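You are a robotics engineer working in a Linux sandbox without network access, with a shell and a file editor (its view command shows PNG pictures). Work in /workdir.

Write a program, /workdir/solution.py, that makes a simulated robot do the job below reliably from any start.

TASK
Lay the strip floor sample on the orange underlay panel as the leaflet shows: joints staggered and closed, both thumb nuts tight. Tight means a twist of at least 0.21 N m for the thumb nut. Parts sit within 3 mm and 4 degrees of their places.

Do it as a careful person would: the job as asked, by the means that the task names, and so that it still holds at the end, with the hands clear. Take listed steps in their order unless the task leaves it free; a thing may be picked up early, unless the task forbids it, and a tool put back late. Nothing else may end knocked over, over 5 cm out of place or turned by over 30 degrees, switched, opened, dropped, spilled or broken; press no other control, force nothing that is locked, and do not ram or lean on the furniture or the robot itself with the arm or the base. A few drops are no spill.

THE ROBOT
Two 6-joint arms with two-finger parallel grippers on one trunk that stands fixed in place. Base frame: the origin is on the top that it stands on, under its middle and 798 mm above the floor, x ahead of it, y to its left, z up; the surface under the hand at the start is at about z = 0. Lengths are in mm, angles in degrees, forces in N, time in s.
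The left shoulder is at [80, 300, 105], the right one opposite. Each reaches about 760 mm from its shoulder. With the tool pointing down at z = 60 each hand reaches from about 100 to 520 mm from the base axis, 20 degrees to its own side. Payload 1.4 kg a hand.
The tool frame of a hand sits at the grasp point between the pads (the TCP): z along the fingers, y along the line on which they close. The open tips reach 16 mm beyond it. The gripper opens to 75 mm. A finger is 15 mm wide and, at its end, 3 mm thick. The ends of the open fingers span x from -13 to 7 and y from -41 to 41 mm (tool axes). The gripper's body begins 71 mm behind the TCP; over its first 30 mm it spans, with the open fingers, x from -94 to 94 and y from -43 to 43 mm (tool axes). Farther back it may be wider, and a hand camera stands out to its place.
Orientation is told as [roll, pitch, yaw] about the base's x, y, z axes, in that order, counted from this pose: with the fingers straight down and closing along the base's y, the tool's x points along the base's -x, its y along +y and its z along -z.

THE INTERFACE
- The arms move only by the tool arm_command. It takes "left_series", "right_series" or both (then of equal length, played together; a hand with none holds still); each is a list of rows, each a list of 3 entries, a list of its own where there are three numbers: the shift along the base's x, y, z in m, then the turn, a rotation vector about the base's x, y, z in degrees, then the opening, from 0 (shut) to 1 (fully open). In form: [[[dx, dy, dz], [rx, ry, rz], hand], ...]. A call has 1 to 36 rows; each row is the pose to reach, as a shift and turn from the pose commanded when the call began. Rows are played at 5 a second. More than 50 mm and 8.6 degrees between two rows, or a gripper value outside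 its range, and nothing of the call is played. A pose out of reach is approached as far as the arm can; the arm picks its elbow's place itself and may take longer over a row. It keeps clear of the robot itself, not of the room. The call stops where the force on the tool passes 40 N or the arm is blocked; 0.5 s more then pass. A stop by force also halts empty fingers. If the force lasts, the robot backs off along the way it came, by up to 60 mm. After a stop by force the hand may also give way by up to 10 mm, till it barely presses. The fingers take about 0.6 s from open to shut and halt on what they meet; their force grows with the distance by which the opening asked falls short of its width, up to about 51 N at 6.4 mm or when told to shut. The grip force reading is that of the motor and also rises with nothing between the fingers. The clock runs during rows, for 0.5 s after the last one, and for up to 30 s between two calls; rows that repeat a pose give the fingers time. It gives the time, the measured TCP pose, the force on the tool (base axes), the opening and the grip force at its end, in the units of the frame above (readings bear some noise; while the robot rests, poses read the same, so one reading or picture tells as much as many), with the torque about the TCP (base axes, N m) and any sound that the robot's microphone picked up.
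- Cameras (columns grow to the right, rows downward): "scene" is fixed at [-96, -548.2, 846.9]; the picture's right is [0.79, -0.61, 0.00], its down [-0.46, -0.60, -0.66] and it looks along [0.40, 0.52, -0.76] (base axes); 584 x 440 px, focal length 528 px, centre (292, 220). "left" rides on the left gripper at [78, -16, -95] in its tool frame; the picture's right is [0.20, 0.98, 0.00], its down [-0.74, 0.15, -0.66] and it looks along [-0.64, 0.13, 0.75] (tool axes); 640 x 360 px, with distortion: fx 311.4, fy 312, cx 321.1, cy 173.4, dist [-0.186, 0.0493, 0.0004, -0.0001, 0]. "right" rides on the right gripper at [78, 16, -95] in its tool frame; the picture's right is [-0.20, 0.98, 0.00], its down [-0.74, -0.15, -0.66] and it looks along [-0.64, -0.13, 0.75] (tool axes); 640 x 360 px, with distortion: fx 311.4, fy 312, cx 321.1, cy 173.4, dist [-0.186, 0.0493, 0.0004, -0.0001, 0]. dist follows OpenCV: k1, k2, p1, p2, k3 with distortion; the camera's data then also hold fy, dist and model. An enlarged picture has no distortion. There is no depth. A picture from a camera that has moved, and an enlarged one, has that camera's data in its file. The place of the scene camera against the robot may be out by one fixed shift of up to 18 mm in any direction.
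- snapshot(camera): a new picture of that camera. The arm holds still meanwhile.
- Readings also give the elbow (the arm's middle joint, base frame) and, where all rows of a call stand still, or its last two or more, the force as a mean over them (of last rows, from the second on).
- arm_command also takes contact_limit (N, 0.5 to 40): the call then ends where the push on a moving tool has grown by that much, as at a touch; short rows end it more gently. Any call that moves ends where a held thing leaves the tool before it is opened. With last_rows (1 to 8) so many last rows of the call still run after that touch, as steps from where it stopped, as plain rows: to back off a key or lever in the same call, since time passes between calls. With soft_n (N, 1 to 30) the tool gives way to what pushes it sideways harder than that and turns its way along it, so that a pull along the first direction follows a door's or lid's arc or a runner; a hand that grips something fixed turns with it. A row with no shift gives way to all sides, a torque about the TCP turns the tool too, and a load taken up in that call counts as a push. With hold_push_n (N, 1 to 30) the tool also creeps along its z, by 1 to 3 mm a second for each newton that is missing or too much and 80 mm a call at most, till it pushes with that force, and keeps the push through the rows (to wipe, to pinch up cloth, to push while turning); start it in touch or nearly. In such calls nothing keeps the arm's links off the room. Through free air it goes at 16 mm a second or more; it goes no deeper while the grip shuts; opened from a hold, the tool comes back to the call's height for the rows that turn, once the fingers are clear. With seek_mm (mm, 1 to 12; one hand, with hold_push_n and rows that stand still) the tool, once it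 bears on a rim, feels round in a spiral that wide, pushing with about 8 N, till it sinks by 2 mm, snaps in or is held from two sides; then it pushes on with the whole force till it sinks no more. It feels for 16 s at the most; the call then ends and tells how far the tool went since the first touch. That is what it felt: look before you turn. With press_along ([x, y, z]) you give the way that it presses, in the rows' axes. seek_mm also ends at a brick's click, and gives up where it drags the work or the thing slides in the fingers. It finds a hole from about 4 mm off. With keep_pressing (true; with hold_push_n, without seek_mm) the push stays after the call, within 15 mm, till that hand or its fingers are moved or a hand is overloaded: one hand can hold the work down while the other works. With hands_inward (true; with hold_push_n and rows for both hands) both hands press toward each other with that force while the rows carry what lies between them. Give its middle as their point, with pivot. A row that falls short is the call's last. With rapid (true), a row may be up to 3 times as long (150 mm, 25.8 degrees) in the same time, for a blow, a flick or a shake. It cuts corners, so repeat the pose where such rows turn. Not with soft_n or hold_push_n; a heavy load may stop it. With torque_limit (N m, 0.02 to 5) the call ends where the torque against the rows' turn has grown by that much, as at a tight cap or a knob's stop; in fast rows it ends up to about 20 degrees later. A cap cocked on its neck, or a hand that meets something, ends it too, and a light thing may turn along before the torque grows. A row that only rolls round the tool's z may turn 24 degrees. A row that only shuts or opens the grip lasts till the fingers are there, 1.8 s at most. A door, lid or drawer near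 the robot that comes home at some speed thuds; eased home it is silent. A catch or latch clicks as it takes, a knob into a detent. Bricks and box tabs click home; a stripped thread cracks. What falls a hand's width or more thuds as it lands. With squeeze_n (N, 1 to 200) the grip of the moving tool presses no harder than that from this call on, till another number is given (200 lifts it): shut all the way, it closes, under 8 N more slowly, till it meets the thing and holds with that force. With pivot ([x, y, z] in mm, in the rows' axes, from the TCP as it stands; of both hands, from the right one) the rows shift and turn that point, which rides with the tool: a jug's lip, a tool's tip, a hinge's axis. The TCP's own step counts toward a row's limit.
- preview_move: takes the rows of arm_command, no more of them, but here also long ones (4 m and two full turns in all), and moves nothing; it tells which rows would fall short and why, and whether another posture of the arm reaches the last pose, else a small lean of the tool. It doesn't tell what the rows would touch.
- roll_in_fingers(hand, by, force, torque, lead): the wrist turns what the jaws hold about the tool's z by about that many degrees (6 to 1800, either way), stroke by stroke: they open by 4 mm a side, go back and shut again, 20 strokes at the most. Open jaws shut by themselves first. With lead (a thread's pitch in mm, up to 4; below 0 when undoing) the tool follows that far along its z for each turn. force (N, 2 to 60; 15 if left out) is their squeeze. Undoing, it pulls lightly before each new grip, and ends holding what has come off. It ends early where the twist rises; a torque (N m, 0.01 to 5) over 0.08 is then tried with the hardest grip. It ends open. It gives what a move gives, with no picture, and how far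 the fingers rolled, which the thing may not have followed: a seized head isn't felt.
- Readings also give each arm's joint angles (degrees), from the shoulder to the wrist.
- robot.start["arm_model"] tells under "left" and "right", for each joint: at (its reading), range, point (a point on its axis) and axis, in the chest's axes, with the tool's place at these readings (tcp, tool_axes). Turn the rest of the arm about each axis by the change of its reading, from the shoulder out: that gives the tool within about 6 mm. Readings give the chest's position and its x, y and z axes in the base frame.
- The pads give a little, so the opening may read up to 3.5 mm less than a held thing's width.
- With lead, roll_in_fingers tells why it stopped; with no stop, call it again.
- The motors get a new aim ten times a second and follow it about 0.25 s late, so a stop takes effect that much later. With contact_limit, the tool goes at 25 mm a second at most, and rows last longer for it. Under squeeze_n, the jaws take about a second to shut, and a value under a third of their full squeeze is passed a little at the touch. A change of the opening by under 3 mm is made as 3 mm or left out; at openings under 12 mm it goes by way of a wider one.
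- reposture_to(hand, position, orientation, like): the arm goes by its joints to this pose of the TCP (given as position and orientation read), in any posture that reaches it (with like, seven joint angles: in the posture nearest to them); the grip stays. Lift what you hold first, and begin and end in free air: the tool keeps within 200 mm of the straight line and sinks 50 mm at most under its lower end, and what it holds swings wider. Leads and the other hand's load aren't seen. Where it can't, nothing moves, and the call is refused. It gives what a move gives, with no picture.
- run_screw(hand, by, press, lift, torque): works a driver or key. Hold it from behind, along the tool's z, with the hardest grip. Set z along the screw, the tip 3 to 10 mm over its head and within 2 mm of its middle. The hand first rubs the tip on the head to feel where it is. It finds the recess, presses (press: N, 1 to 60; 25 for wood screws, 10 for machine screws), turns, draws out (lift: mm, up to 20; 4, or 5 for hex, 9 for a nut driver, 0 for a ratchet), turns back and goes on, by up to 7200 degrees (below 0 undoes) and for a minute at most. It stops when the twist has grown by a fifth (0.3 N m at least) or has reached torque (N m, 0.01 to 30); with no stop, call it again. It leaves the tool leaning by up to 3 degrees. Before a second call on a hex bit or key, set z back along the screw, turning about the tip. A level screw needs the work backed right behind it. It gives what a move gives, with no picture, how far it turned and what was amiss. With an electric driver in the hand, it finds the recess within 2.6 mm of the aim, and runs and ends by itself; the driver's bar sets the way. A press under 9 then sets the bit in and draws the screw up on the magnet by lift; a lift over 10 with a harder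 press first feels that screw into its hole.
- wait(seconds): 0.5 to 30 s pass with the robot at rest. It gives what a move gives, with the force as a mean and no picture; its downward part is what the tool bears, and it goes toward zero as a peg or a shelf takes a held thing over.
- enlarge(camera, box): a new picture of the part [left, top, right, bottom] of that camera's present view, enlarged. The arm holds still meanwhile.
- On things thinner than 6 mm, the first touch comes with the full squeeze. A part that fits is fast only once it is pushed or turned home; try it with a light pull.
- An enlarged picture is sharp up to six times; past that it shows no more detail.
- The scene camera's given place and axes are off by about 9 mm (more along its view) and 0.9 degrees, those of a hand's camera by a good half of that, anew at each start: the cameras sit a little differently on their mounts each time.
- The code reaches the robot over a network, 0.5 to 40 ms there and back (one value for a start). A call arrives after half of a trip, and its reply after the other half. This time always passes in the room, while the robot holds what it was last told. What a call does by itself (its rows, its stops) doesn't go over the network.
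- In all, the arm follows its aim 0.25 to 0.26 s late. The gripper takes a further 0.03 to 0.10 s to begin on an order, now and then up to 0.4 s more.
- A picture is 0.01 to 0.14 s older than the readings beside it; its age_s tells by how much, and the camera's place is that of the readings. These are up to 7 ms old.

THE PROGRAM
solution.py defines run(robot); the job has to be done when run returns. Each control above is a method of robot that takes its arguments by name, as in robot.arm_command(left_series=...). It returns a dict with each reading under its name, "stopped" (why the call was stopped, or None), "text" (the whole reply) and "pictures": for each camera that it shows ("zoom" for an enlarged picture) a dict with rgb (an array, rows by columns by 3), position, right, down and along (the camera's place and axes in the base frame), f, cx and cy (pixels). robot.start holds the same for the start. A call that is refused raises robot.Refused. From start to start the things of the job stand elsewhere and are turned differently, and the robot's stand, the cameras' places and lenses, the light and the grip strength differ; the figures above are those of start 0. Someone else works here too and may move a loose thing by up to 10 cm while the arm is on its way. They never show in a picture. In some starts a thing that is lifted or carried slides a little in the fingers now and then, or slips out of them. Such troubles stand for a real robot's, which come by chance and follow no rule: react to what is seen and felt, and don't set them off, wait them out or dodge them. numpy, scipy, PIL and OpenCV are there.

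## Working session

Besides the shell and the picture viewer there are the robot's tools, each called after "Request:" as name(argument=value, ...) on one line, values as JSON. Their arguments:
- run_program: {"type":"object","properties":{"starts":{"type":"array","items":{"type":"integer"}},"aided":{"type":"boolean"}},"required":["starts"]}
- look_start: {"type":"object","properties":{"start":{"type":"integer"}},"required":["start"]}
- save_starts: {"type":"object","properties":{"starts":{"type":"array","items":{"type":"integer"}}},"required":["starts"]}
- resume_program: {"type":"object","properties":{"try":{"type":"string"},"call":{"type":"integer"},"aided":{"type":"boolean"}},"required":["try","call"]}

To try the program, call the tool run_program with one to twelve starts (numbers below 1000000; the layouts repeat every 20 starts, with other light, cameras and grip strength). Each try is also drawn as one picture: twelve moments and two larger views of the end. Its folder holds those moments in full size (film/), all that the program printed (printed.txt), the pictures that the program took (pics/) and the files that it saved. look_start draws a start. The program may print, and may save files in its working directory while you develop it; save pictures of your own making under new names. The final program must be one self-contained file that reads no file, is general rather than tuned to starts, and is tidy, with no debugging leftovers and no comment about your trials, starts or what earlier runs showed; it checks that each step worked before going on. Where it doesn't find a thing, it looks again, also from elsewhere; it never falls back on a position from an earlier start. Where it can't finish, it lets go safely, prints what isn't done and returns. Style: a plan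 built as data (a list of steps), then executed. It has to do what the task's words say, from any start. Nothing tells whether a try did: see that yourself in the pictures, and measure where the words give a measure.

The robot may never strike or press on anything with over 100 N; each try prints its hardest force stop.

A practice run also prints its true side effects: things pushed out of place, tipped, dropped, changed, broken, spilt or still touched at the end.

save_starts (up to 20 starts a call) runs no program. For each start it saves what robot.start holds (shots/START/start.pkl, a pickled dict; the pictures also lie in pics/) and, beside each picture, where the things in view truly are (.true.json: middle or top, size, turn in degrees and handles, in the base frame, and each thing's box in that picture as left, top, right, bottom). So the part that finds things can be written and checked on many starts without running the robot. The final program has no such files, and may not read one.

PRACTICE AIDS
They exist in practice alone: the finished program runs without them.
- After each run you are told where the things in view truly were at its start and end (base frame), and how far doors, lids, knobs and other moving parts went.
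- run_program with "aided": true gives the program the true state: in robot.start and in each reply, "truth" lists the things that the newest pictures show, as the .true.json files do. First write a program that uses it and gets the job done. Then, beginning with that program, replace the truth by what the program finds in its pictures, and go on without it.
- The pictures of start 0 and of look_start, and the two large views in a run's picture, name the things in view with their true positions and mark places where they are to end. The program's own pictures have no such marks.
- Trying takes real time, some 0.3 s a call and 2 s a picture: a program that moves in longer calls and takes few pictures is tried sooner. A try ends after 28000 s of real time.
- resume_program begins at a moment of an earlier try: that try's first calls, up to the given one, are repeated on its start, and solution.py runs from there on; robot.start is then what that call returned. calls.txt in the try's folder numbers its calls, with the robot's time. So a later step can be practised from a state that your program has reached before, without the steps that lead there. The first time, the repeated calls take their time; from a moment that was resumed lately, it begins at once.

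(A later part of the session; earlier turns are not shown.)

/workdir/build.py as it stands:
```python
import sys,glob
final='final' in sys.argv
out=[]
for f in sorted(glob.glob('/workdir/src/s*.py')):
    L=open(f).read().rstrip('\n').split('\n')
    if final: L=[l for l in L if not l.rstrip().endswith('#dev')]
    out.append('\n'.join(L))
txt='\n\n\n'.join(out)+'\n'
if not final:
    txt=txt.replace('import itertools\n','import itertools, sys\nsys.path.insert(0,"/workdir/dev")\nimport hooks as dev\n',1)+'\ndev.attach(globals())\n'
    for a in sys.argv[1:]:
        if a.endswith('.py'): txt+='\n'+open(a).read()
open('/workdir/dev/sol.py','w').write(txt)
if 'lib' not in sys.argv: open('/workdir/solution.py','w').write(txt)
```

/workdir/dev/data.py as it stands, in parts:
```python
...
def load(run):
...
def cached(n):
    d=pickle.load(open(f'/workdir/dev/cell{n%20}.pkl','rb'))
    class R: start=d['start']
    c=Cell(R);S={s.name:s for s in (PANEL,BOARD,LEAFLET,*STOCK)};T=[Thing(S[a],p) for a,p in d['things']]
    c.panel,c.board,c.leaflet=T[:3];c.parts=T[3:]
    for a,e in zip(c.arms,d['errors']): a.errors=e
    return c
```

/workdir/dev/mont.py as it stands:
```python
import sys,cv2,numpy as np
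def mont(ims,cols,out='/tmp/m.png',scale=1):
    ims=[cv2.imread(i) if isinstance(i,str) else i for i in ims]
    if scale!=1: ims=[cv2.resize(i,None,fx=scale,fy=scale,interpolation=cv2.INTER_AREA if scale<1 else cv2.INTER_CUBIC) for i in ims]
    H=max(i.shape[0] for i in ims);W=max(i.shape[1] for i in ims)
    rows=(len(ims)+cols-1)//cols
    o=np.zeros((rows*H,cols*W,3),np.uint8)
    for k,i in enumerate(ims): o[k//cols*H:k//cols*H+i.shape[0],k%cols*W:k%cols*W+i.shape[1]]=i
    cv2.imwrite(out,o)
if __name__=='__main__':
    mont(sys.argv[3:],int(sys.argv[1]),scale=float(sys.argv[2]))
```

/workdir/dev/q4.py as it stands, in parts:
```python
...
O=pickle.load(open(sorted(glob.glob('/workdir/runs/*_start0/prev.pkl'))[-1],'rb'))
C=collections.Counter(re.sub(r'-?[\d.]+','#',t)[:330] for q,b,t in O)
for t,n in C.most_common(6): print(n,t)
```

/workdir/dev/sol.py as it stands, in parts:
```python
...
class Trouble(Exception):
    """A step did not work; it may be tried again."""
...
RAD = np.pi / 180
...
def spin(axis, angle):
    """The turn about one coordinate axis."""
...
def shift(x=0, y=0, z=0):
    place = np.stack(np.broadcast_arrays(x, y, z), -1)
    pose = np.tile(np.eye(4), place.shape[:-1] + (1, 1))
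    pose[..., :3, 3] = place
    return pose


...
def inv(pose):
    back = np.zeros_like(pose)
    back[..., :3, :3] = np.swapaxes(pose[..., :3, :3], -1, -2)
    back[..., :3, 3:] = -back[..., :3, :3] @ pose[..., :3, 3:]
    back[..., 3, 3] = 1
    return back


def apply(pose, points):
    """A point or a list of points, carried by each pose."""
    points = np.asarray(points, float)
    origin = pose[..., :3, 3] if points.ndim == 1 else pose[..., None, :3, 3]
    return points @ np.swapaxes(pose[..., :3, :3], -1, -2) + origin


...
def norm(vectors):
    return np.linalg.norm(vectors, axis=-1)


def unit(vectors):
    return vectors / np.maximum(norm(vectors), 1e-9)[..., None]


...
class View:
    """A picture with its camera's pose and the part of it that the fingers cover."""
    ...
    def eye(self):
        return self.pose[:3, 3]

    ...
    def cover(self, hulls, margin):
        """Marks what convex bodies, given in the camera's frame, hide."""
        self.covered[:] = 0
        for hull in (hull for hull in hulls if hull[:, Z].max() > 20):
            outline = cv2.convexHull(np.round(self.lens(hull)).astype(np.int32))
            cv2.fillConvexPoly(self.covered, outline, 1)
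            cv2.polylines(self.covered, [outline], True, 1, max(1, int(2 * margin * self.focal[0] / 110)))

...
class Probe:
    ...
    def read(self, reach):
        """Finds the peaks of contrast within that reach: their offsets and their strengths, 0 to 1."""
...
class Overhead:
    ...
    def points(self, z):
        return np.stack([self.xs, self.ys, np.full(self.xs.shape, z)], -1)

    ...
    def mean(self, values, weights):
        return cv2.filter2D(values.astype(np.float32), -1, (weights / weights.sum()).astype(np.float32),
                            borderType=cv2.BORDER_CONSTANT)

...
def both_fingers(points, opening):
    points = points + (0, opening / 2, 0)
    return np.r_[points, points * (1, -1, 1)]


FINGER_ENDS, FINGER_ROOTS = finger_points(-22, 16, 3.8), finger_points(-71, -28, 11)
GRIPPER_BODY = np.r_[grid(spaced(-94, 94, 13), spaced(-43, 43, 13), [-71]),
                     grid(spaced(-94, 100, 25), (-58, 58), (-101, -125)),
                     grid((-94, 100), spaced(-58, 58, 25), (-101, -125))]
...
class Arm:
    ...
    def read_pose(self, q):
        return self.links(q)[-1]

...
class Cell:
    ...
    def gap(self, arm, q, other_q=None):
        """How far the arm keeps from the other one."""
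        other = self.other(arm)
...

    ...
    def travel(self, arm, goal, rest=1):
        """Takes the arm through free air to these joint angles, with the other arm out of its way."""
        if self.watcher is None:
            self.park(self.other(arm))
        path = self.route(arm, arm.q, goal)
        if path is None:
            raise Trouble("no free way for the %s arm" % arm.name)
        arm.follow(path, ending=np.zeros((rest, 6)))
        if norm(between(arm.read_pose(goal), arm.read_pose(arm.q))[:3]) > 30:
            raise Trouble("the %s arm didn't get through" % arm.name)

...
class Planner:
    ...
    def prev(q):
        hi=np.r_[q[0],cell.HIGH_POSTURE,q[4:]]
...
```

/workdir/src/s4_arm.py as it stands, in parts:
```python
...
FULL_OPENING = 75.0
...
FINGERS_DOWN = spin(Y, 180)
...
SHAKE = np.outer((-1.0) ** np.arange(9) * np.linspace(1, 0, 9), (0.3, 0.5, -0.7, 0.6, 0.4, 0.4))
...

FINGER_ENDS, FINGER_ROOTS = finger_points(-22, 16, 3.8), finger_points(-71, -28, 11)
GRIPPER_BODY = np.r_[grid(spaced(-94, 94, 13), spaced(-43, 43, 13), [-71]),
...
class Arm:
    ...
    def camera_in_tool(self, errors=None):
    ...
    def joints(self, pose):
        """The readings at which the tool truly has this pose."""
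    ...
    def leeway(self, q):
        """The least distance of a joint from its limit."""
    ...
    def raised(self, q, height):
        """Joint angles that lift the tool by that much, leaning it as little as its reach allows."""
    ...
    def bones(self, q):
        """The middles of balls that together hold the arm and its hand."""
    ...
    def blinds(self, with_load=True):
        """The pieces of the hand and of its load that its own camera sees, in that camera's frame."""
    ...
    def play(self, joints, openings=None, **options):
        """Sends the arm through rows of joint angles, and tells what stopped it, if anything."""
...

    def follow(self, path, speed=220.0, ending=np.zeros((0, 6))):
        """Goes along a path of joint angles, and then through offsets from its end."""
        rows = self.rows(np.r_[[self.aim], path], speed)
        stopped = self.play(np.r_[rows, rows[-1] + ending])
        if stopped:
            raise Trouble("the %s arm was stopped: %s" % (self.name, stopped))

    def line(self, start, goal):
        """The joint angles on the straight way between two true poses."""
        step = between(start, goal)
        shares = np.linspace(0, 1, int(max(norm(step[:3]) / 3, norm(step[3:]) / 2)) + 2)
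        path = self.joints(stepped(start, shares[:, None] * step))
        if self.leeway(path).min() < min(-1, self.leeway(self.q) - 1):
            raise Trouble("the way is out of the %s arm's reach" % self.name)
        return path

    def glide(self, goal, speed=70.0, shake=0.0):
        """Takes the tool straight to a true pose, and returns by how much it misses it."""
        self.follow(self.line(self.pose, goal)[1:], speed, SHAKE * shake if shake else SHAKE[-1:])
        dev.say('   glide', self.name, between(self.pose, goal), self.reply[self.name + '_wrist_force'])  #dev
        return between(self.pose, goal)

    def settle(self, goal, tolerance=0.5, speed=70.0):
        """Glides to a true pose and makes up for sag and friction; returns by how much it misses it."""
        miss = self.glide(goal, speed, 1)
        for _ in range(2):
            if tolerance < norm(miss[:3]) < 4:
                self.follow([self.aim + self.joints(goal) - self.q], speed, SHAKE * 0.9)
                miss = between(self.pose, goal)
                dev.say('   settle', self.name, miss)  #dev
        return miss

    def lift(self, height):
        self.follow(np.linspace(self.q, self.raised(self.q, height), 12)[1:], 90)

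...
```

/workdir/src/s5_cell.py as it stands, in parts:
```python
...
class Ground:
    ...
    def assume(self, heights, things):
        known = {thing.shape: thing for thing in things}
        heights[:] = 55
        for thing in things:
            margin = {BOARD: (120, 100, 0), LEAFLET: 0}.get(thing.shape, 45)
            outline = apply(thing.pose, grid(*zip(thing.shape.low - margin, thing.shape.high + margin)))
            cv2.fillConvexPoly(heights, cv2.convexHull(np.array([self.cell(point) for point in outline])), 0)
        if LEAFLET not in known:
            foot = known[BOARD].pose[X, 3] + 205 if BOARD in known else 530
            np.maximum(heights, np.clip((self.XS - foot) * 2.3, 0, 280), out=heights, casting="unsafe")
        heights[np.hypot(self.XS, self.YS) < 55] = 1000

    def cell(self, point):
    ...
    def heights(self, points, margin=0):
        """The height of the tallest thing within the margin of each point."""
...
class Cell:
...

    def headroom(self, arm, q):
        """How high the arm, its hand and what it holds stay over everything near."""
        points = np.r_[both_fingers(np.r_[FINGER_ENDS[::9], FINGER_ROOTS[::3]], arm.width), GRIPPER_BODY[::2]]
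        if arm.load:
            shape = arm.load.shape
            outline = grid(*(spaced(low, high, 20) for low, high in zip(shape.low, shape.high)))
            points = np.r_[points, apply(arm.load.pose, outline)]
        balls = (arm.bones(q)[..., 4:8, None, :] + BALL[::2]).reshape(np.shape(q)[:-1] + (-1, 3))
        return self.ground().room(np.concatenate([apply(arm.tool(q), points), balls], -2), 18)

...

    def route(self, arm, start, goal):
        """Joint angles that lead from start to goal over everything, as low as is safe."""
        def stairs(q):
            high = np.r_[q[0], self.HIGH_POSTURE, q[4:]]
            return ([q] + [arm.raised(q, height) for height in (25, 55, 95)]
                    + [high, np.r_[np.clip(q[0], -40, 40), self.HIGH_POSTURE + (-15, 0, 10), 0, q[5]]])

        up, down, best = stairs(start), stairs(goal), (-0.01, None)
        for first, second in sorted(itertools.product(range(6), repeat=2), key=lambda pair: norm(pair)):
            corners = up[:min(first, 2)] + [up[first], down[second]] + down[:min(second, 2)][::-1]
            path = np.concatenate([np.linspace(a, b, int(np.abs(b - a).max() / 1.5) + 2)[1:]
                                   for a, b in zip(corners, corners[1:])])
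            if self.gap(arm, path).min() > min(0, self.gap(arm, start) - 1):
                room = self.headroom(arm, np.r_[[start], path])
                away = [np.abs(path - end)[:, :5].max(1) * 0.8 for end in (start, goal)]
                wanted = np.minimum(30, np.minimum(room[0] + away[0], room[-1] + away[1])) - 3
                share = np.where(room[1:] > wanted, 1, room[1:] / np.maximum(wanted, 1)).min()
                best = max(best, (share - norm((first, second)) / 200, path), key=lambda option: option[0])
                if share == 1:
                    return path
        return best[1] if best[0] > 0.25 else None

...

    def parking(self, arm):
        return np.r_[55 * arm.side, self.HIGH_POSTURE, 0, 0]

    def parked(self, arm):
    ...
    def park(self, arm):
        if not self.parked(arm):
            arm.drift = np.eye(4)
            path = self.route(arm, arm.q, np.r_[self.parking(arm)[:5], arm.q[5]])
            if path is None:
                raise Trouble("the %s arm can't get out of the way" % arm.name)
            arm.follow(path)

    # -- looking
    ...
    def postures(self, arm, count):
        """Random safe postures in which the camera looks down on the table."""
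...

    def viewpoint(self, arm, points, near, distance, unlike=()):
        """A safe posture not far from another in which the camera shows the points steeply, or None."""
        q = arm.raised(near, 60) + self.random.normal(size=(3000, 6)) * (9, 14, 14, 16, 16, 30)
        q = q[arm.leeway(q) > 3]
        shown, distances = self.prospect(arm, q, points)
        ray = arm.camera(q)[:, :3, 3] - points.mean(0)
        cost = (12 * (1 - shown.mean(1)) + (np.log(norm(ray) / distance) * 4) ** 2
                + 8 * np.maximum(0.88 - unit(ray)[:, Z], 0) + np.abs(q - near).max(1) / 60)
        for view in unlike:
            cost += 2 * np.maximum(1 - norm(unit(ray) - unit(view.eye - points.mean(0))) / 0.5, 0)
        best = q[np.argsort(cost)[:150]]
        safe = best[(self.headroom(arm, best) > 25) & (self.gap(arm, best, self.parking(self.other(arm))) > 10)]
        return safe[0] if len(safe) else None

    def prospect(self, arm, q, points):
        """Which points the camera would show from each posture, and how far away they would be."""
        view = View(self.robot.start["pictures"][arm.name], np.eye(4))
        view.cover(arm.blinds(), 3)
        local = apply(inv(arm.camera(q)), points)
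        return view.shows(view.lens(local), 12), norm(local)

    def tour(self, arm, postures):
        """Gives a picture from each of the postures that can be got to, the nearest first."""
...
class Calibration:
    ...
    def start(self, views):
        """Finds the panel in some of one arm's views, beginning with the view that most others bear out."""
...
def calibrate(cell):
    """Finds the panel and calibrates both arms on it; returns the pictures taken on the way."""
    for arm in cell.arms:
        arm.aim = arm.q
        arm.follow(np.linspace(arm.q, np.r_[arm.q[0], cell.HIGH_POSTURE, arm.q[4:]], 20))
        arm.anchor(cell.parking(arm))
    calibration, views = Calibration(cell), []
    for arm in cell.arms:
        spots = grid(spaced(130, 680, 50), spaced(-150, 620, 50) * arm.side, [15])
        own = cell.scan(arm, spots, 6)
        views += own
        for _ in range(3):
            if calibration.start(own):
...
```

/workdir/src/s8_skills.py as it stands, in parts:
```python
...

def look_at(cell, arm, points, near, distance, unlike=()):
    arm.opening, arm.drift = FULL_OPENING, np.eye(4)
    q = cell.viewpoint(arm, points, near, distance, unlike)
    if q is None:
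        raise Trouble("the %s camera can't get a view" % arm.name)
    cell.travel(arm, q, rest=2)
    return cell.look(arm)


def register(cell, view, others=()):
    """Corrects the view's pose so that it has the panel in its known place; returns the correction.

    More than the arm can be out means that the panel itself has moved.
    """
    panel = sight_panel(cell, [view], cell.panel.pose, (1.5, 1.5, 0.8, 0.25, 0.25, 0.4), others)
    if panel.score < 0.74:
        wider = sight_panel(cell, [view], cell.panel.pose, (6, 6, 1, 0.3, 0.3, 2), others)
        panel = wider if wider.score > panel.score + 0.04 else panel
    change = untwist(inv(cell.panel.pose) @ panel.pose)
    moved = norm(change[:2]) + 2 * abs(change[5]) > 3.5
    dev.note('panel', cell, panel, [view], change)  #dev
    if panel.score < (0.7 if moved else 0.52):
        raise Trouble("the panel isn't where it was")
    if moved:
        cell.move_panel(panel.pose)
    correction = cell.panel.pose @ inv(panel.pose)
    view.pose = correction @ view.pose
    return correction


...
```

View /workdir/start0/pics/000_scene.png

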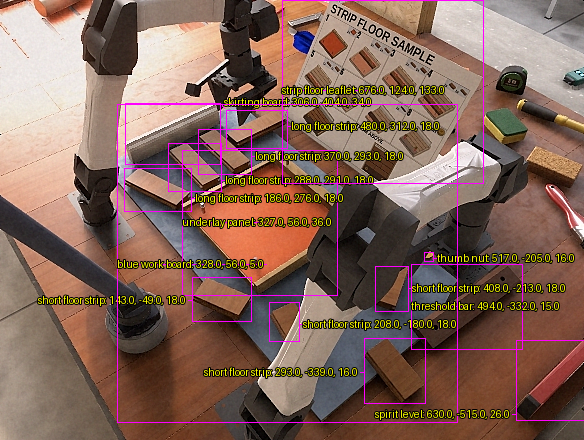

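```bash
cd /workdir && python3 build.py && cd dev && export OMP_NUM_THREADS=1 OPENBLAS_NUM_THREADS=1 && cat > q5.py <<'E'
from data import *
import collections
O=pickle.load(open('/workdir/runs/017_start0/prev.pkl','rb'))
c=cached(0);a,b=c.arms
for x in c.arms: x.errors=np.zeros(24)
C=collections.Counter(re.sub(r'-?[\d.]+','#',t)[:260] for q,bq,t in O)
for t,n in C.most_common(12): print(n,t)
R=[]
for i,(q,bq,t) in enumerate(O):
    T=a.read_pose(q);g=c.gap(a,q,bq)
    pts=apply(T,np.r_[GRIPPER_BODY,both_fingers(FINGER_ROOTS,75),both_fingers(FINGER_ENDS,75)])
    df=norm(pts[:,:2]-(60,-300)).min();dt=norm(pts[:,:2]).min();do=norm(pts[:,:2]-(60,300)).min()
    k='ok' if 'other arm' not in t and 'itself' not in t and 'trunk' not in t else 'MEET'
    R.append((i<160,k,g,df,dt,do,T[:3,3].round(),t))
print()
for r in sorted([r for r in R if r[0]],key=lambda r:r[2])[:40]: print(r[1],np.round(r[2:6]),r[6],r[7][:90])
E
python3 q5.py
```

```text
132 every row is in reach
33 left hand would fall short: row #, #, # (row #: the arm would meet the other arm; short by # mm and # degrees; another posture of the arm reaches the last pose)
26 left hand would fall short: row # (row #: joint # at its end (# is at the shoulder); short by # mm and # degrees; another posture of the arm reaches the last pose)
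26 left hand would fall short: row #, #, # (row #: the arm would meet the other arm; short by # mm and # degrees; no clear posture reaches the last pose from here; it does with the tool turned by [#, #, #] degrees about the base axes)
18 left hand would fall short: row #, #, #, # (row #: the arm would meet the other arm; short by # mm and # degrees; another posture of the arm reaches the last pose)
13 left hand would fall short: row #, #, #, # (row #: the arm would meet the other arm; short by # mm and # degrees; no clear posture reaches the last pose from here; it does with the tool turned by [#, #, #] degrees about the base axes)
10 left hand would fall short: row #, # (row #: the arm would meet the other arm; short by # mm and # degrees; another posture of the arm reaches the last pose)
9 left hand would fall short: row # (row #: the arm would meet the robot's body; short by # mm and # degrees; no clear posture reaches the last pose from here; it does with the tool turned by [#, #, #] degrees about the base axes)
5 left hand would fall short: row #, #, #, # (row #: joint # at its end (# is at the shoulder); short by # mm and # degrees; no clear posture reaches the last pose from here; it does with the tool turned by [#, #, #] degrees about the base axes)
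5 left hand would fall short: row #, #, # (row #: the arm would meet the other arm; short by # mm and # degrees; no clear posture reaches the last pose from here)
3 left hand would fall short: row #, # (row #: joint # at its end (# is at the shoulder); short by # mm and # degrees; no clear posture reaches the last pose from here; it does with the tool turned by [#, #, #] degrees about the base axes)
3 left hand would fall short: row #, # (row #: the arm would meet the other arm; short by # mm and # degrees; no clear posture reaches the last pose from here; it does with the tool turned by [#, #, #] degrees about the base axes)

ok [  4.  51. 139. 431.] [ 170. -182.   38.] every row is in reach
ok [ 11.  67. 111. 362.] [ 149. -206.   88.] every row is in reach
ok [ 19.  75. 152. 417.] [ 233. -189.   66.] left hand would fall short: row 4 (row 4: joint 4 at its end (1 is at the shoulder); short
ok [ 21.  94. 190. 415.] [ 185. -178.   79.] every row is in reach
ok [ 30.  93.  82. 345.] [ 131. -161.   71.] every row is in reach
ok [ 40.  85.  32. 299.] [ 102. -127.   98.] every row is in reach
ok [ 40.  94. 102. 376.] [ 164. -173.   28.] left hand would fall short: row 4, 7 (row 4: joint 4 at its end (1 is at the shoulder); sh
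ok [ 50.  94.  50. 297.] [ 121. -134.   97.] every row is in reach
ok [ 55. 110.  78. 368.] [ 105. -128.   59.] every row is in reach
ok [ 58. 112.  68. 356.] [ 148. -144.   41.] left hand would fall short: row 4 (row 4: joint 4 at its end (1 is at the shoulder); short
ok [ 62. 114. 123. 309.] [ 141. -119.   27.] left hand would fall short: row 5 (row 5: joint 4 at its end (1 is at the shoulder); short
ok [ 63. 119.  74. 365.] [ 182. -124.   78.] every row is in reach
ok [ 64. 120.  43. 340.] [ 115. -127.   62.] left hand would fall short: row 4 (row 4: joint 4 at its end (1 is at the shoulder); short
ok [ 66. 121.  25. 325.] [ 127. -130.   26.] every row is in reach
ok [ 76. 149.  34. 328.] [109. -91.  90.] left hand would fall short: row 4 (row 4: joint 4 at its end (1 is at the shoulder); short
ok [ 78. 135. 152. 335.] [ 175. -127.   66.] left hand would fall short: row 4 (row 4: joint 4 at its end (1 is at the shoulder); short
ok [ 81. 144. 134. 346.] [ 219. -163.   98.] every row is in reach
ok [ 81. 132.  65. 284.] [115. -69. 109.] every row is in reach
ok [ 92. 137.  58. 282.] [154. -82.  50.] every row is in reach
ok [ 93. 161. 157. 355.] [ 197. -116.   92.] every row is in reach
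ok [ 93. 145.  48. 245.] [105. -48.  43.] left hand would fall short: row 5 (row 5: the arm would meet the robot's body; short by 57
ok [ 96. 145.  46. 315.] [111. -77.  34.] every row is in reach
ok [ 99. 172.  26. 217.] [116.  -2.  74.] left hand would fall short: row 6 (row 6: the arm would meet the robot's body; short by 49
ok [104. 147. 123. 283.] [ 181. -118.   77.] every row is in reach
ok [105. 152. 108. 310.] [196. -92.  42.] every row is in reach
ok [107. 160. 189. 327.] [ 211. -138.   43.] every row is in reach
ok [108. 179.  98. 246.] [158. -43.  52.] every row is in reach
ok [108. 192.   3. 223.] [105.  12.  32.] left hand would fall short: row 5, 6, 7 (row 5: joint 4 at its end (1 is at the shoulder);
ok [110. 186. 225. 376.] [ 273. -112.   89.] every row is in reach
ok [110. 226.  38. 175.] [116.  56.  53.] every row is in reach
ok [113. 185.  39. 259.] [119. -52. 101.] every row is in reach
ok [114. 186. 222. 410.] [ 276. -130.   46.] left hand would fall short: row 4 (row 4: joint 4 at its end (1 is at the shoulder); short
ok [118. 237.  31. 165.] [104.  68.  37.] left hand would fall short: row 7 (row 7: the arm would meet the robot's body; short by 24
ok [119. 195. 160. 321.] [214. -87.  99.] every row is in reach
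ok [122. 176.  70. 225.] [130. -55. 103.] every row is in reach
ok [122. 179.  86. 291.] [171. -47. 106.] every row is in reach
ok [122. 189. 169. 273.] [229. -27.  41.] every row is in reach
ok [126. 222.   6. 158.] [91. 69. 39.] left hand would fall short: row 6, 7 (row 6: the arm would meet the robot's body; short by
ok [127. 170.  39. 284.] [172. -28. 102.] every row is in reach
ok [128. 186. 103. 298.] [202. -38.  28.] left hand would fall short: row 4 (row 4: joint 4 at its end (1 is at the shoulder); short
```

```bash
cd /workdir/dev && export OMP_NUM_THREADS=1 OPENBLAS_NUM_THREADS=1 && cat >> q5.py <<'E'
print('body');
for r in sorted([r for r in R if r[0]],key=lambda r:r[4])[:45]: print('BODY' if "body" in r[7] else 'ok  ',np.round(r[2:6]),r[6],re.sub(r'.*fall short: ','',r[7])[:90])
print('hand');
for r in sorted([r for r in R if not r[0]],key=lambda r:-r[2])[::3]: print(r[1],np.round(r[2]),r[6],re.sub(r'.*fall short: ','',r[7])[:100])
E
python3 q5.py | sed -n '/^body/,$p'; cat /workdir/runs/017_start0/printed.txt; cd ..; dev/lg 122 | tail -20
```

```text
body
ok   [209. 282.   1. 195.] [100.  43.  78.] row 4, 7 (row 4: joint 4 at its end (1 is at the shoulder); short by 169.0 mm and 234.0 de
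ok   [108. 192.   3. 223.] [105.  12.  32.] row 5, 6, 7 (row 5: joint 4 at its end (1 is at the shoulder); short by 71.0 mm and 276.0 
ok   [153. 218.   4. 263.] [114. -23.  71.] every row is in reach
BODY [126. 222.   6. 158.] [91. 69. 39.] row 6, 7 (row 6: the arm would meet the robot's body; short by 38.0 mm and 11.0 degrees; n
BODY [212. 264.   7. 195.] [99. 26. 74.] row 5, 6, 7 (row 5: the arm would meet the robot's body; short by 42.0 mm and 6.0 degrees;
ok   [176. 233.   9. 228.] [126. -15.  63.] row 4, 7 (row 4: joint 4 at its end (1 is at the shoulder); short by 178.0 mm and 247.0 de
ok   [210. 297.   9. 166.] [107.  79.  92.] row 4, 5, 6, 7 (row 4: joint 4 at its end (1 is at the shoulder); short by 174.0 mm and 25
ok   [200. 266.  11. 210.] [93. 29. 44.] row 4 (row 4: joint 4 at its end (1 is at the shoulder); short by 163.0 mm and 222.0 degre
ok   [ 66. 121.  25. 325.] [ 127. -130.   26.] every row is in reach
BODY [ 99. 172.  26. 217.] [116.  -2.  74.] row 6 (row 6: the arm would meet the robot's body; short by 49.0 mm and 269.0 degrees; no 
ok   [202. 271.  26. 187.] [132.  28.  70.] every row is in reach
ok   [241. 314.  27. 162.] [115.  78.  81.] row 4 (row 4: joint 4 at its end (1 is at the shoulder); short by 162.0 mm and 228.0 degre
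BODY [118. 237.  31. 165.] [104.  68.  37.] row 7 (row 7: the arm would meet the robot's body; short by 24.0 mm and 9.0 degrees; no cl
ok   [ 40.  85.  32. 299.] [ 102. -127.   98.] every row is in reach
ok   [152. 221.  33. 246.] [165.   9.  79.] row 4 (row 4: joint 4 at its end (1 is at the shoulder); short by 158.0 mm and 246.0 degre
ok   [ 76. 149.  34. 328.] [109. -91.  90.] row 4 (row 4: joint 4 at its end (1 is at the shoulder); short by 165.0 mm and 228.0 degre
ok   [179. 237.  34. 247.] [143.  -6.  72.] every row is in reach
ok   [231. 275.  38. 162.] [104.  68.  30.] every row is in reach
ok   [110. 226.  38. 175.] [116.  56.  53.] every row is in reach
ok   [113. 185.  39. 259.] [119. -52. 101.] every row is in reach
ok   [127. 170.  39. 284.] [172. -28. 102.] every row is in reach
ok   [258. 312.  40. 171.] [156.  77.  43.] every row is in reach
BODY [172. 214.  41. 192.] [104. -27.  27.] row 6 (row 6: the arm would meet the robot's body; short by 61.0 mm and 277.0 degrees; ano
ok   [ 64. 120.  43. 340.] [ 115. -127.   62.] row 4 (row 4: joint 4 at its end (1 is at the shoulder); short by 171.0 mm and 229.0 degre
ok   [146. 193.  45. 234.] [183. -70.  71.] every row is in reach
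ok   [173. 241.  45. 236.] [185.  17.  70.] row 4 (row 4: joint 4 at its end (1 is at the shoulder); short by 160.0 mm and 251.0 degre
ok   [144. 214.  46. 213.] [134.   6.  71.] every row is in reach
ok   [ 96. 145.  46. 315.] [111. -77.  34.] every row is in reach
BODY [ 93. 145.  48. 245.] [105. -48.  43.] row 5 (row 5: the arm would meet the robot's body; short by 57.0 mm and 270.0 degrees; ano
ok   [ 50.  94.  50. 297.] [ 121. -134.   97.] every row is in reach
ok   [132. 178.  57. 223.] [124. -47.  57.] every row is in reach
ok   [ 92. 137.  58. 282.] [154. -82.  50.] every row is in reach
ok   [300. 356.  58. 127.] [104. 118.  30.] every row is in reach
ok   [234. 290.  59. 124.] [121.  93.  95.] every row is in reach
ok   [245. 286.  60. 182.] [101.  55.  29.] row 4 (row 4: joint 4 at its end (1 is at the shoulder); short by 149.0 mm and 221.0 degre
ok   [184. 255.  60. 151.] [124.  46.  42.] every row is in reach
ok   [223. 279.  61. 151.] [161.  88.  76.] every row is in reach
ok   [190. 278.  62. 160.] [171. 109.  91.] row 6 (row 6: joint 4 at its end (1 is at the shoulder); short by 55.0 mm and 253.0 degree
ok   [211. 269.  62. 209.] [165.  13.  32.] every row is in reach
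ok   [204. 253.  62. 192.] [153.  33.  87.] row 4 (row 4: joint 4 at its end (1 is at the shoulder); short by 143.0 mm and 237.0 degre
ok   [ 81. 132.  65. 284.] [115. -69. 109.] every row is in reach
ok   [177. 232.  67. 212.] [178. -10.  45.] every row is in reach
ok   [ 58. 112.  68. 356.] [ 148. -144.   41.] row 4 (row 4: joint 4 at its end (1 is at the shoulder); short by 170.0 mm and 235.0 degre
ok   [298. 356.  68. 123.] [145. 110.  36.] every row is in reach
ok   [222. 286.  68. 185.] [209.  15.  83.] every row is in reach
hand
ok 39.0 [276. 111.  96.] row 4, 5, 6 (row 4: joint 4 at its end (1 is at the shoulder); short by 111.0 mm and 217.0 degrees; 
ok 37.0 [272. 107. 132.] every row is in reach
MEET 36.0 [309. 129. 157.] row 5, 6, 7 (row 5: the arm would meet the other arm; short by 39.0 mm and 8.0 degrees; another post
MEET 34.0 [322. 124. 130.] row 5, 6, 7 (row 5: the arm would meet the other arm; short by 46.0 mm and 294.0 degrees; another po
ok 29.0 [365. 143. 159.] every row is in reach
MEET 22.0 [303. 115. 111.] row 4, 5, 6, 7 (row 4: the arm would meet the other arm; short by 30.0 mm and 8.0 degrees; another p
ok 19.0 [421. 169. 152.] every row is in reach
ok 18.0 [397. 160. 121.] every row is in reach
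MEET 15.0 [319.  80. 102.] row 5, 6, 7 (row 5: the arm would meet the other arm; short by 8.0 mm and 1.0 degrees; another postu
MEET 15.0 [362.  84. 112.] row 5, 6 (row 5: the arm would meet the other arm; short by 14.0 mm and 3.0 degrees; another posture
MEET 13.0 [400.  41.  92.] row 5, 6, 7 (row 5: the arm would meet the other arm; short by 50.0 mm and 2.0 degrees; another post
MEET 11.0 [296. 178. 136.] row 4, 5, 6, 7 (row 4: the arm would meet the other arm; short by 10.0 mm and 2.0 degrees; another p
MEET 9.0 [279. 126. 108.] row 5, 6, 7 (row 5: the arm would meet the other arm; short by 15.0 mm and 3.0 degrees; another post
MEET 6.0 [356. 191. 122.] row 7 (row 7: the arm would meet the other arm; short by 49.0 mm and 13.0 degrees; no clear posture 
ok 4.0 [422. 140. 159.] every row is in reach
MEET 2.0 [260.  63.  98.] row 5, 6, 7 (row 5: the arm would meet the other arm; short by 47.0 mm and 5.0 degrees; another post
MEET 1.0 [329.  83. 125.] row 4, 5, 6, 7 (row 4: the arm would meet the other arm; short by 21.0 mm and 3.0 degrees; another p
MEET -1.0 [268.  58. 138.] row 5, 6, 7 (row 5: the arm would meet the other arm; short by 41.0 mm and 2.0 degrees; another post
MEET -4.0 [317.  78. 112.] row 4, 5, 6 (row 4: the arm would meet the other arm; short by 70.0 mm and 21.0 degrees; another pos
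MEET -7.0 [331.  65. 145.] row 5, 6 (row 5: the arm would meet the other arm; short by 32.0 mm and 0.0 degrees; another posture
MEET -12.0 [345.  25. 119.] row 5, 6, 7 (row 5: the arm would meet the other arm; short by 83.0 mm and 0.0 degrees; another post
MEET -14.0 [353.  91. 135.] row 4, 5, 6, 7 (row 4: the arm would meet the other arm; short by 6.0 mm and 1.0 degrees; another po
ok -15.0 [270.  23. 110.] every row is in reach
ok -19.0 [439.  62. 136.] row 4, 5, 6, 7 (row 4: joint 4 at its end (1 is at the shoulder); short by 105.0 mm and 211.0 degree
MEET -20.0 [307.  43. 126.] row 5, 6, 7 (row 5: the arm would meet the other arm; short by 30.0 mm and 1.0 degrees; another post
MEET -25.0 [308.  98. 105.] row 5, 6, 7 (row 5: the arm would meet the other arm; short by 34.0 mm and 8.0 degrees; no clear pos
MEET -27.0 [387. -10. 141.] row 5, 6, 7 (row 5: the arm would meet the other arm; short by 65.0 mm and 13.0 degrees; no clear po
MEET -29.0 [383. 144. 156.] row 5, 6, 7 (row 5: the arm would meet the other arm; short by 10.0 mm and 2.0 degrees; no clear pos
MEET -30.0 [294.  90. 123.] row 4, 5, 6, 7 (row 4: the arm would meet the other arm; short by 33.0 mm and 8.0 degrees; another p
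MEET -32.0 [313.  94. 146.] row 4, 5, 6, 7 (row 4: the arm would meet the other arm; short by 72.0 mm and 20.0 degrees; another 
MEET -35.0 [321.  36. 125.] row 4, 5, 6, 7 (row 4: the arm would meet the other arm; short by 47.0 mm and 7.0 degrees; another p
MEET -36.0 [389.  65. 155.] row 5, 6, 7 (row 5: the arm would meet the other arm; short by 27.0 mm and 0.0 degrees; no clear pos
MEET -40.0 [315.   4. 115.] row 4, 5, 6, 7 (row 4: the arm would meet the other arm; short by 12.0 mm and 1.0 degrees; another p
MEET -44.0 [359.  29. 107.] row 5, 6, 7 (row 5: the arm would meet the other arm; short by 68.0 mm and 8.0 degrees; another post
MEET -45.0 [329.   3. 113.] row 4, 5, 6, 7 (row 4: the arm would meet the other arm; short by 73.0 mm and 8.0 degrees; another p
MEET -47.0 [377.  26.  99.] row 4, 5, 6, 7 (row 4: the arm would meet the other arm; short by 21.0 mm and 3.0 degrees; another p
MEET -48.0 [401.  38. 134.] row 5, 6, 7 (row 5: the arm would meet the other arm; short by 30.0 mm and 1.0 degrees; no clear pos
MEET -49.0 [274.  32. 115.] row 4, 5, 6, 7 (row 4: the arm would meet the other arm; short by 45.0 mm and 10.0 degrees; no clear
MEET -50.0 [304. -32. 111.] row 5, 6, 7 (row 5: the arm would meet the other arm; short by 62.0 mm and 13.0 degrees; another pos
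MEET -53.0 [306. -31.  98.] row 5, 6, 7 (row 5: the arm would meet the other arm; short by 44.0 mm and 9.0 degrees; another post
MEET -55.0 [360.   0. 156.] row 4, 5, 6, 7 (row 4: the arm would meet the other arm; short by 10.0 mm and 3.0 degrees; no clear 
MEET -58.0 [348.  37.  95.] row 5, 6, 7 (row 5: the arm would meet the other arm; short by 84.0 mm and 16.0 degrees; another pos
MEET -59.0 [309.  85. 111.] row 5, 6, 7 (row 5: the arm would meet the other arm; short by 52.0 mm and 13.0 degrees; no clear po
MEET -60.0 [369.  14. 113.] row 4, 5, 6, 7 (row 4: the arm would meet the other arm; short by 7.0 mm and 2.0 degrees; no clear p
MEET -62.0 [357. -16. 114.] row 5, 6, 7 (row 5: the arm would meet the other arm; short by 64.0 mm and 6.0 degrees; no clear pos
MEET -63.0 [402.  23. 130.] row 4, 5, 6, 7 (row 4: the arm would meet the other arm; short by 36.0 mm and 11.0 degrees; no clear
ok -68.0 [281. -34. 146.] row 4, 5, 6, 7 (row 4: joint 4 at its end (1 is at the shoulder); short by 120.0 mm and 227.0 degree
[ 45.41  28.74  71.87  79.38   0.   -44.59]
[ 45.21  27.85  72.65  79.28   0.07 -44.79]
[16] panel panel s0.91 e[0.33 0.89] n124 [-1.31 -0.25 -0.2 -0.04 -0.04 0.11] t 213.4
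[17] laid short strip s0.82 e[0.55 0.33] n14 [-0.71 0.26 -0. 0. -0. -0.22] t 213.4
laid at [-1.53 0.26 -0. 0. -0. -0.22]
 glide right [-0.18 -0.22 -0.08 0.11 -0.12 0.09] [-0.1, -0.7, -0.1]
 glide right [3.03 -0.2 -0.17 0.19 -0.73 0. ] [-0.4, 0.4, 1.0]
 glide right [-0.53 -0.32 2.35 0.08 -0.34 -0.01] [1.3, -0.9, 0.4]
[18] panel panel s0.88 e[0.33 0.85] n128 [-1.17 -0.36 -0.14 -0.11 -0.06 0.18] t 224.5
[19] laid short strip s0.74 e[0.43 0.56] n67 [1.41 -0.77 0.01 -0. -0. 0.25] t 224.5
laid at [-0.11 -0.77 0.01 -0. -0. 0.25]
CHECKPOINT call 131 row 2, left strip t 225.5
STEP row 2, left strip
move short strip left 4.2 False [-13.15 0. 19.96 0. -24. 0. ]
[20] inspect short strip s0.77 e[0.6 0.59] n205 [-1.33 1.21 -0.23 0.21 -0.41 0.28] t 239.3
move short strip left 4.1 False [-13.15 0. 19.96 0. -24. 0. ]
[21] last short strip s0.88 e[0.86 0.75] n71 [1.69 -1.05 1.58 0.32 -0.08 -0.18] t 241.1
 glide left [-9.11 2.21 -5.24 0.52 1.56 3.65] [1.9, -6.5, 1.6]
 glide left [-11.84 4.54 -19.78 1.36 2.07 4.84] [-0.4, 2.4, -0.8]
TROUBLE row 2, left strip the fingers don't get down round the short strip
TRUE short floor strip [72. 80. 32.] 0.0 0 panel [385.0, -168.0] -90.0
TRUE long floor strip [-48. 81. 32.] 0.0 0 panel [385.0, -168.0] -90.0
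```

```bash
cd /workdir && cp -r src src_bak1 && python3 - <<'E'
import re
def sub(f,a,b,n=1):
    s=open(f).read(); assert s.count(a)>=1,(f,a); open(f,'w').write(s.replace(a,b) if n==0 else s.replace(a,b,n))
def between(f,a,b,new):
    s=open(f).read(); i=s.index(a); j=s.index(b,i); open(f,'w').write(s[:i]+new+s[j:])
f='src/s4_arm.py'
between(f,'    def follow(self','    def line(self','''    def follow(self, *legs, speed=220.0, ending=np.zeros((0, 6))):
        """Goes along paths of joint angles, with a pause between them, and then through offsets from the end."""
        rows = np.array([self.aim])
        for leg in legs:
            rows = np.r_[rows, self.rows(np.r_[rows[-1:], leg], speed), leg[-1:]]
        stopped = self.play(np.r_[rows[1:-1], rows[-1] + ending])
        if stopped:
            raise Trouble("the %s arm was stopped: %s" % (self.name, stopped))

''')
sub(f,"self.follow(self.line(self.pose, goal)[1:], speed, SHAKE * shake if shake else SHAKE[-1:])","self.follow(self.line(self.pose, goal)[1:], speed=speed, ending=SHAKE * shake if shake else SHAKE[-1:])")
sub(f,"self.follow([self.aim + self.joints(goal) - self.q], speed, SHAKE * 0.9)","self.follow([self.aim + self.joints(goal) - self.q], speed=speed, ending=SHAKE * 0.9)")
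sub(f,"self.follow(np.linspace(self.q, self.raised(self.q, height), 12)[1:], 90)","self.follow(joined([self.q, self.raised(self.q, height)]), speed=90)")
sub(f,"FINGER_ENDS, FINGER_ROOTS =",'''def joined(postures):
    """Finely spaced joint angles that lead through the postures."""
    pieces = [np.linspace(a, b, int(np.abs(b - a).max() / 1.5) + 2)[1:] for a, b in zip(postures, postures[1:])]
    return np.concatenate([postures[:1]] + pieces)


FINGER_ENDS, FINGER_ROOTS =''')
f='src/s5_cell.py'
sub(f,"        heights[np.hypot(self.XS, self.YS) < 55] = 1000\n","        heights[np.hypot(self.XS - 60, np.abs(self.YS) - 300) < 54] = 200\n        heights[np.hypot(self.XS, self.YS) < 55] = 1000\n")
sub(f,"def headroom(self, arm, q):","def headroom(self, arm, q, margin=18):")
sub(f,"balls], -2), 18)","balls], -2), margin)")
between(f,'    def route(self','    def parking(self','''    def ascents(self, arm, q):
        """The ways straight up from a posture that touch nothing, each longer than the one before."""
        steps = [q] + [arm.raised(q, height) for height in (15, 30, 50, 75, 105, 140)]
        least = min(self.headroom(arm, q, 3), 14) - 2
        ways = (joined(steps[:count + 1]) for count in range(len(steps)))
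        return list(itertools.takewhile(lambda way: self.headroom(arm, way, 3).min() > least, ways))

    def route(self, arm, start, goal):
        """The legs of a way from start to goal: straight up, across over everything, and down; or None."""
        ascents = [self.ascents(arm, q) for q in (start, goal)]
        high = [np.r_[q[0], self.HIGH_POSTURE, q[4:]] for q in (start, goal)]
        drawn_in = [np.r_[np.clip(q[0], -40, 40), self.HIGH_POSTURE + (-15, 0, 10), 0, q[5]] for q in (start, goal)]
        least_gap = min(0 if self.parked(self.other(arm)) else 40, self.gap(arm, np.array([start, goal])).min() - 3)
        for margin, wanted in ((18, 24), (9, 18), (5, 12)):
            ups, downs = ([way for way in ways if self.headroom(arm, way[-1], margin) > wanted] for ways in ascents)
            pairs = sorted(itertools.product(ups, downs), key=lambda pair: len(pair[0]) ** 2 + len(pair[1]) ** 2)
            for stops in ([], high[:1], high[1:], high, drawn_in[:1], drawn_in[1:], drawn_in):
                for up, down in pairs[:6] + pairs[6::4]:
                    across = joined([up[-1]] + stops + [down[-1]])
                    if (self.headroom(arm, across, margin).min() > wanted
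                            and self.gap(arm, np.r_[up, across, down]).min() > least_gap):
                        return [leg for leg in (up, across, down[::-1]) if len(leg) > 1]
        return None

    def travel(self, arm, goal, rest=1):
        """Takes the arm through free air to these joint angles; the other is parked unless one is watching."""
        if self.watcher is None:
            self.park(self.other(arm))
        legs = self.route(arm, arm.q, goal)
        if legs is None:
            raise Trouble("no free way for the %s arm" % arm.name)
        arm.follow(*legs, ending=np.zeros((rest, 6)))
        if norm(between(arm.read_pose(goal), arm.read_pose(arm.q))[:3]) > 30:
            raise Trouble("the %s arm didn't get through" % arm.name)

''')
sub(f,'''            path = self.route(arm, arm.q, np.r_[self.parking(arm)[:5], arm.q[5]])
            if path is None:''','''            legs = self.route(arm, arm.q, np.r_[self.parking(arm)[:5], arm.q[5]])
            if legs is None:''')
sub(f,"            arm.follow(path)\n","            arm.follow(*legs)\n")
between(f,'    def viewpoint(self','    def prospect(self','''    def viewpoints(self, arm, points, near, distance, unlike=()):
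        """Safe postures, best first, not far from a given one, in which the camera shows the points steeply."""
        middle, other = points.mean(0), self.other(arm)
        low, high = (-180, 0, 0.75, -180, -4), (180, 58, 1.7, 180, 18)
        azimuth, slant, away, roll, nod = self.random.uniform(low, high, (9000, 5)).T
        cameras = (shift(*middle) @ spin(Z, azimuth) @ spin(Y, slant) @ shift(z=away * distance) @ FINGERS_DOWN
                   @ spin(Z, roll) @ spin(X, nod))
        q, other_q = arm.joints(cameras @ inv(arm.camera_in_tool())), other.q if self.watcher else self.parking(other)
        usable = arm.leeway(q) > 3
        usable[usable] = self.gap(arm, q[usable], other_q) > (60 if self.watcher else 10)
        q, eyes = q[usable], cameras[usable, :3, 3]
        shown, rays = self.prospect(arm, q, points)[0], unit(eyes[:, None] - points)
        for ball, radius in zip(other.bones(other_q), [55] * 10 + [25]) if self.watcher else ():
            shown &= norm(np.cross(ball - points, rays)) > radius
        cost = (12 * (1 - shown.mean(1)) + (np.log(away[usable]) * 4) ** 2
                + 8 * np.maximum(0.88 - np.cos(slant[usable] * RAD), 0) + np.abs(q - near).max(1) / 60)
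        for view in unlike:
            cost += 2 * np.maximum(1 - norm(unit(eyes - middle) - unit(view.eye - middle)) / 0.5, 0)
        best = q[np.argsort(cost)[:200]]
        return best[self.headroom(arm, best) > 25]

''')
sub(f,"arm.follow(np.linspace(arm.q, np.r_[arm.q[0], cell.HIGH_POSTURE, arm.q[4:]], 20))","arm.follow(joined([arm.q, np.r_[arm.q[0], cell.HIGH_POSTURE, arm.q[4:]]]))")
f='src/s8_skills.py'
between(f,'def look_at(','def register(','''def look_at(cell, arm, points, near, distance, unlike=()):
    """A picture of the points from about that distance, and from another side than some earlier views."""
    arm.opening, arm.drift = FULL_OPENING, np.eye(4)
    if cell.watcher is None:
        cell.park(cell.other(arm))
    for q in cell.viewpoints(arm, points, near, distance, unlike)[:8]:
        for view in cell.tour(arm, [q]):
            return view
    raise Trouble("the %s camera can't get a view" % arm.name)


''')
E
cat dev/fake.py | head -40; python3 - <<'E'
import sys; sys.path.insert(0,'/workdir/dev')
from data import *
c=cached(0);a=c.arms[0];v=View(c.robot.start['pictures']['left'],np.eye(4));v.cover(a.blinds(),3)
cv2.imwrite('/tmp/cov.png',(v.rgb[:,:,::-1]*(1-.5*v.covered[...,None])).astype(np.uint8))
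E
```

```text
# kinematic stand-in for the robot, with blank pictures
import pickle,numpy as np,sol
from scipy.spatial.transform import Rotation
class Fake:
    def __init__(s,n=0):
        s.start=pickle.load(open(f'/workdir/shots/{n}/start.pkl','rb'));s.r=dict(s.start);s.t=0
        s.M={}
        for h in('left','right'):
            a=sol.Arm(s,h);s.M[h]=a.read_pose(a.q)
    def rep(s):
        for h,M in s.M.items():
            s.r[h+'_position']=M[:3,3].tolist();s.r[h+'_orientation']=Rotation.from_matrix((M@sol.inv(sol.FINGERS_DOWN))[:3,:3]).as_euler('xyz',degrees=True).tolist()
        s.r['clock']=s.t;return dict(s.r)
    def arm_command(s,**k):
        for h in s.M:
            if h+'_series' in k:
                R=k[h+'_series'];P=[s.M[h]]+[sol.stepped(s.M[h],np.r_[np.array(r[0])*1000,r[1]]) for r in R]
                d=sol.between(np.array(P[:-1]),np.array(P[1:]));assert sol.norm(d[:,:3]).max()<50 and sol.norm(d[:,3:]).max()<8.6,d
                s.M[h]=P[-1];s.t+=len(R)*.2+.5
        return s.rep()
    def reposture_to(s,hand,position,orientation):
        r,p,y=orientation;s.M[hand]=sol.shift(*position)@sol.spin(2,y)@sol.spin(1,p)@sol.spin(0,r)@sol.FINGERS_DOWN;return s.rep()
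    def snapshot(s,camera): return s.start
```

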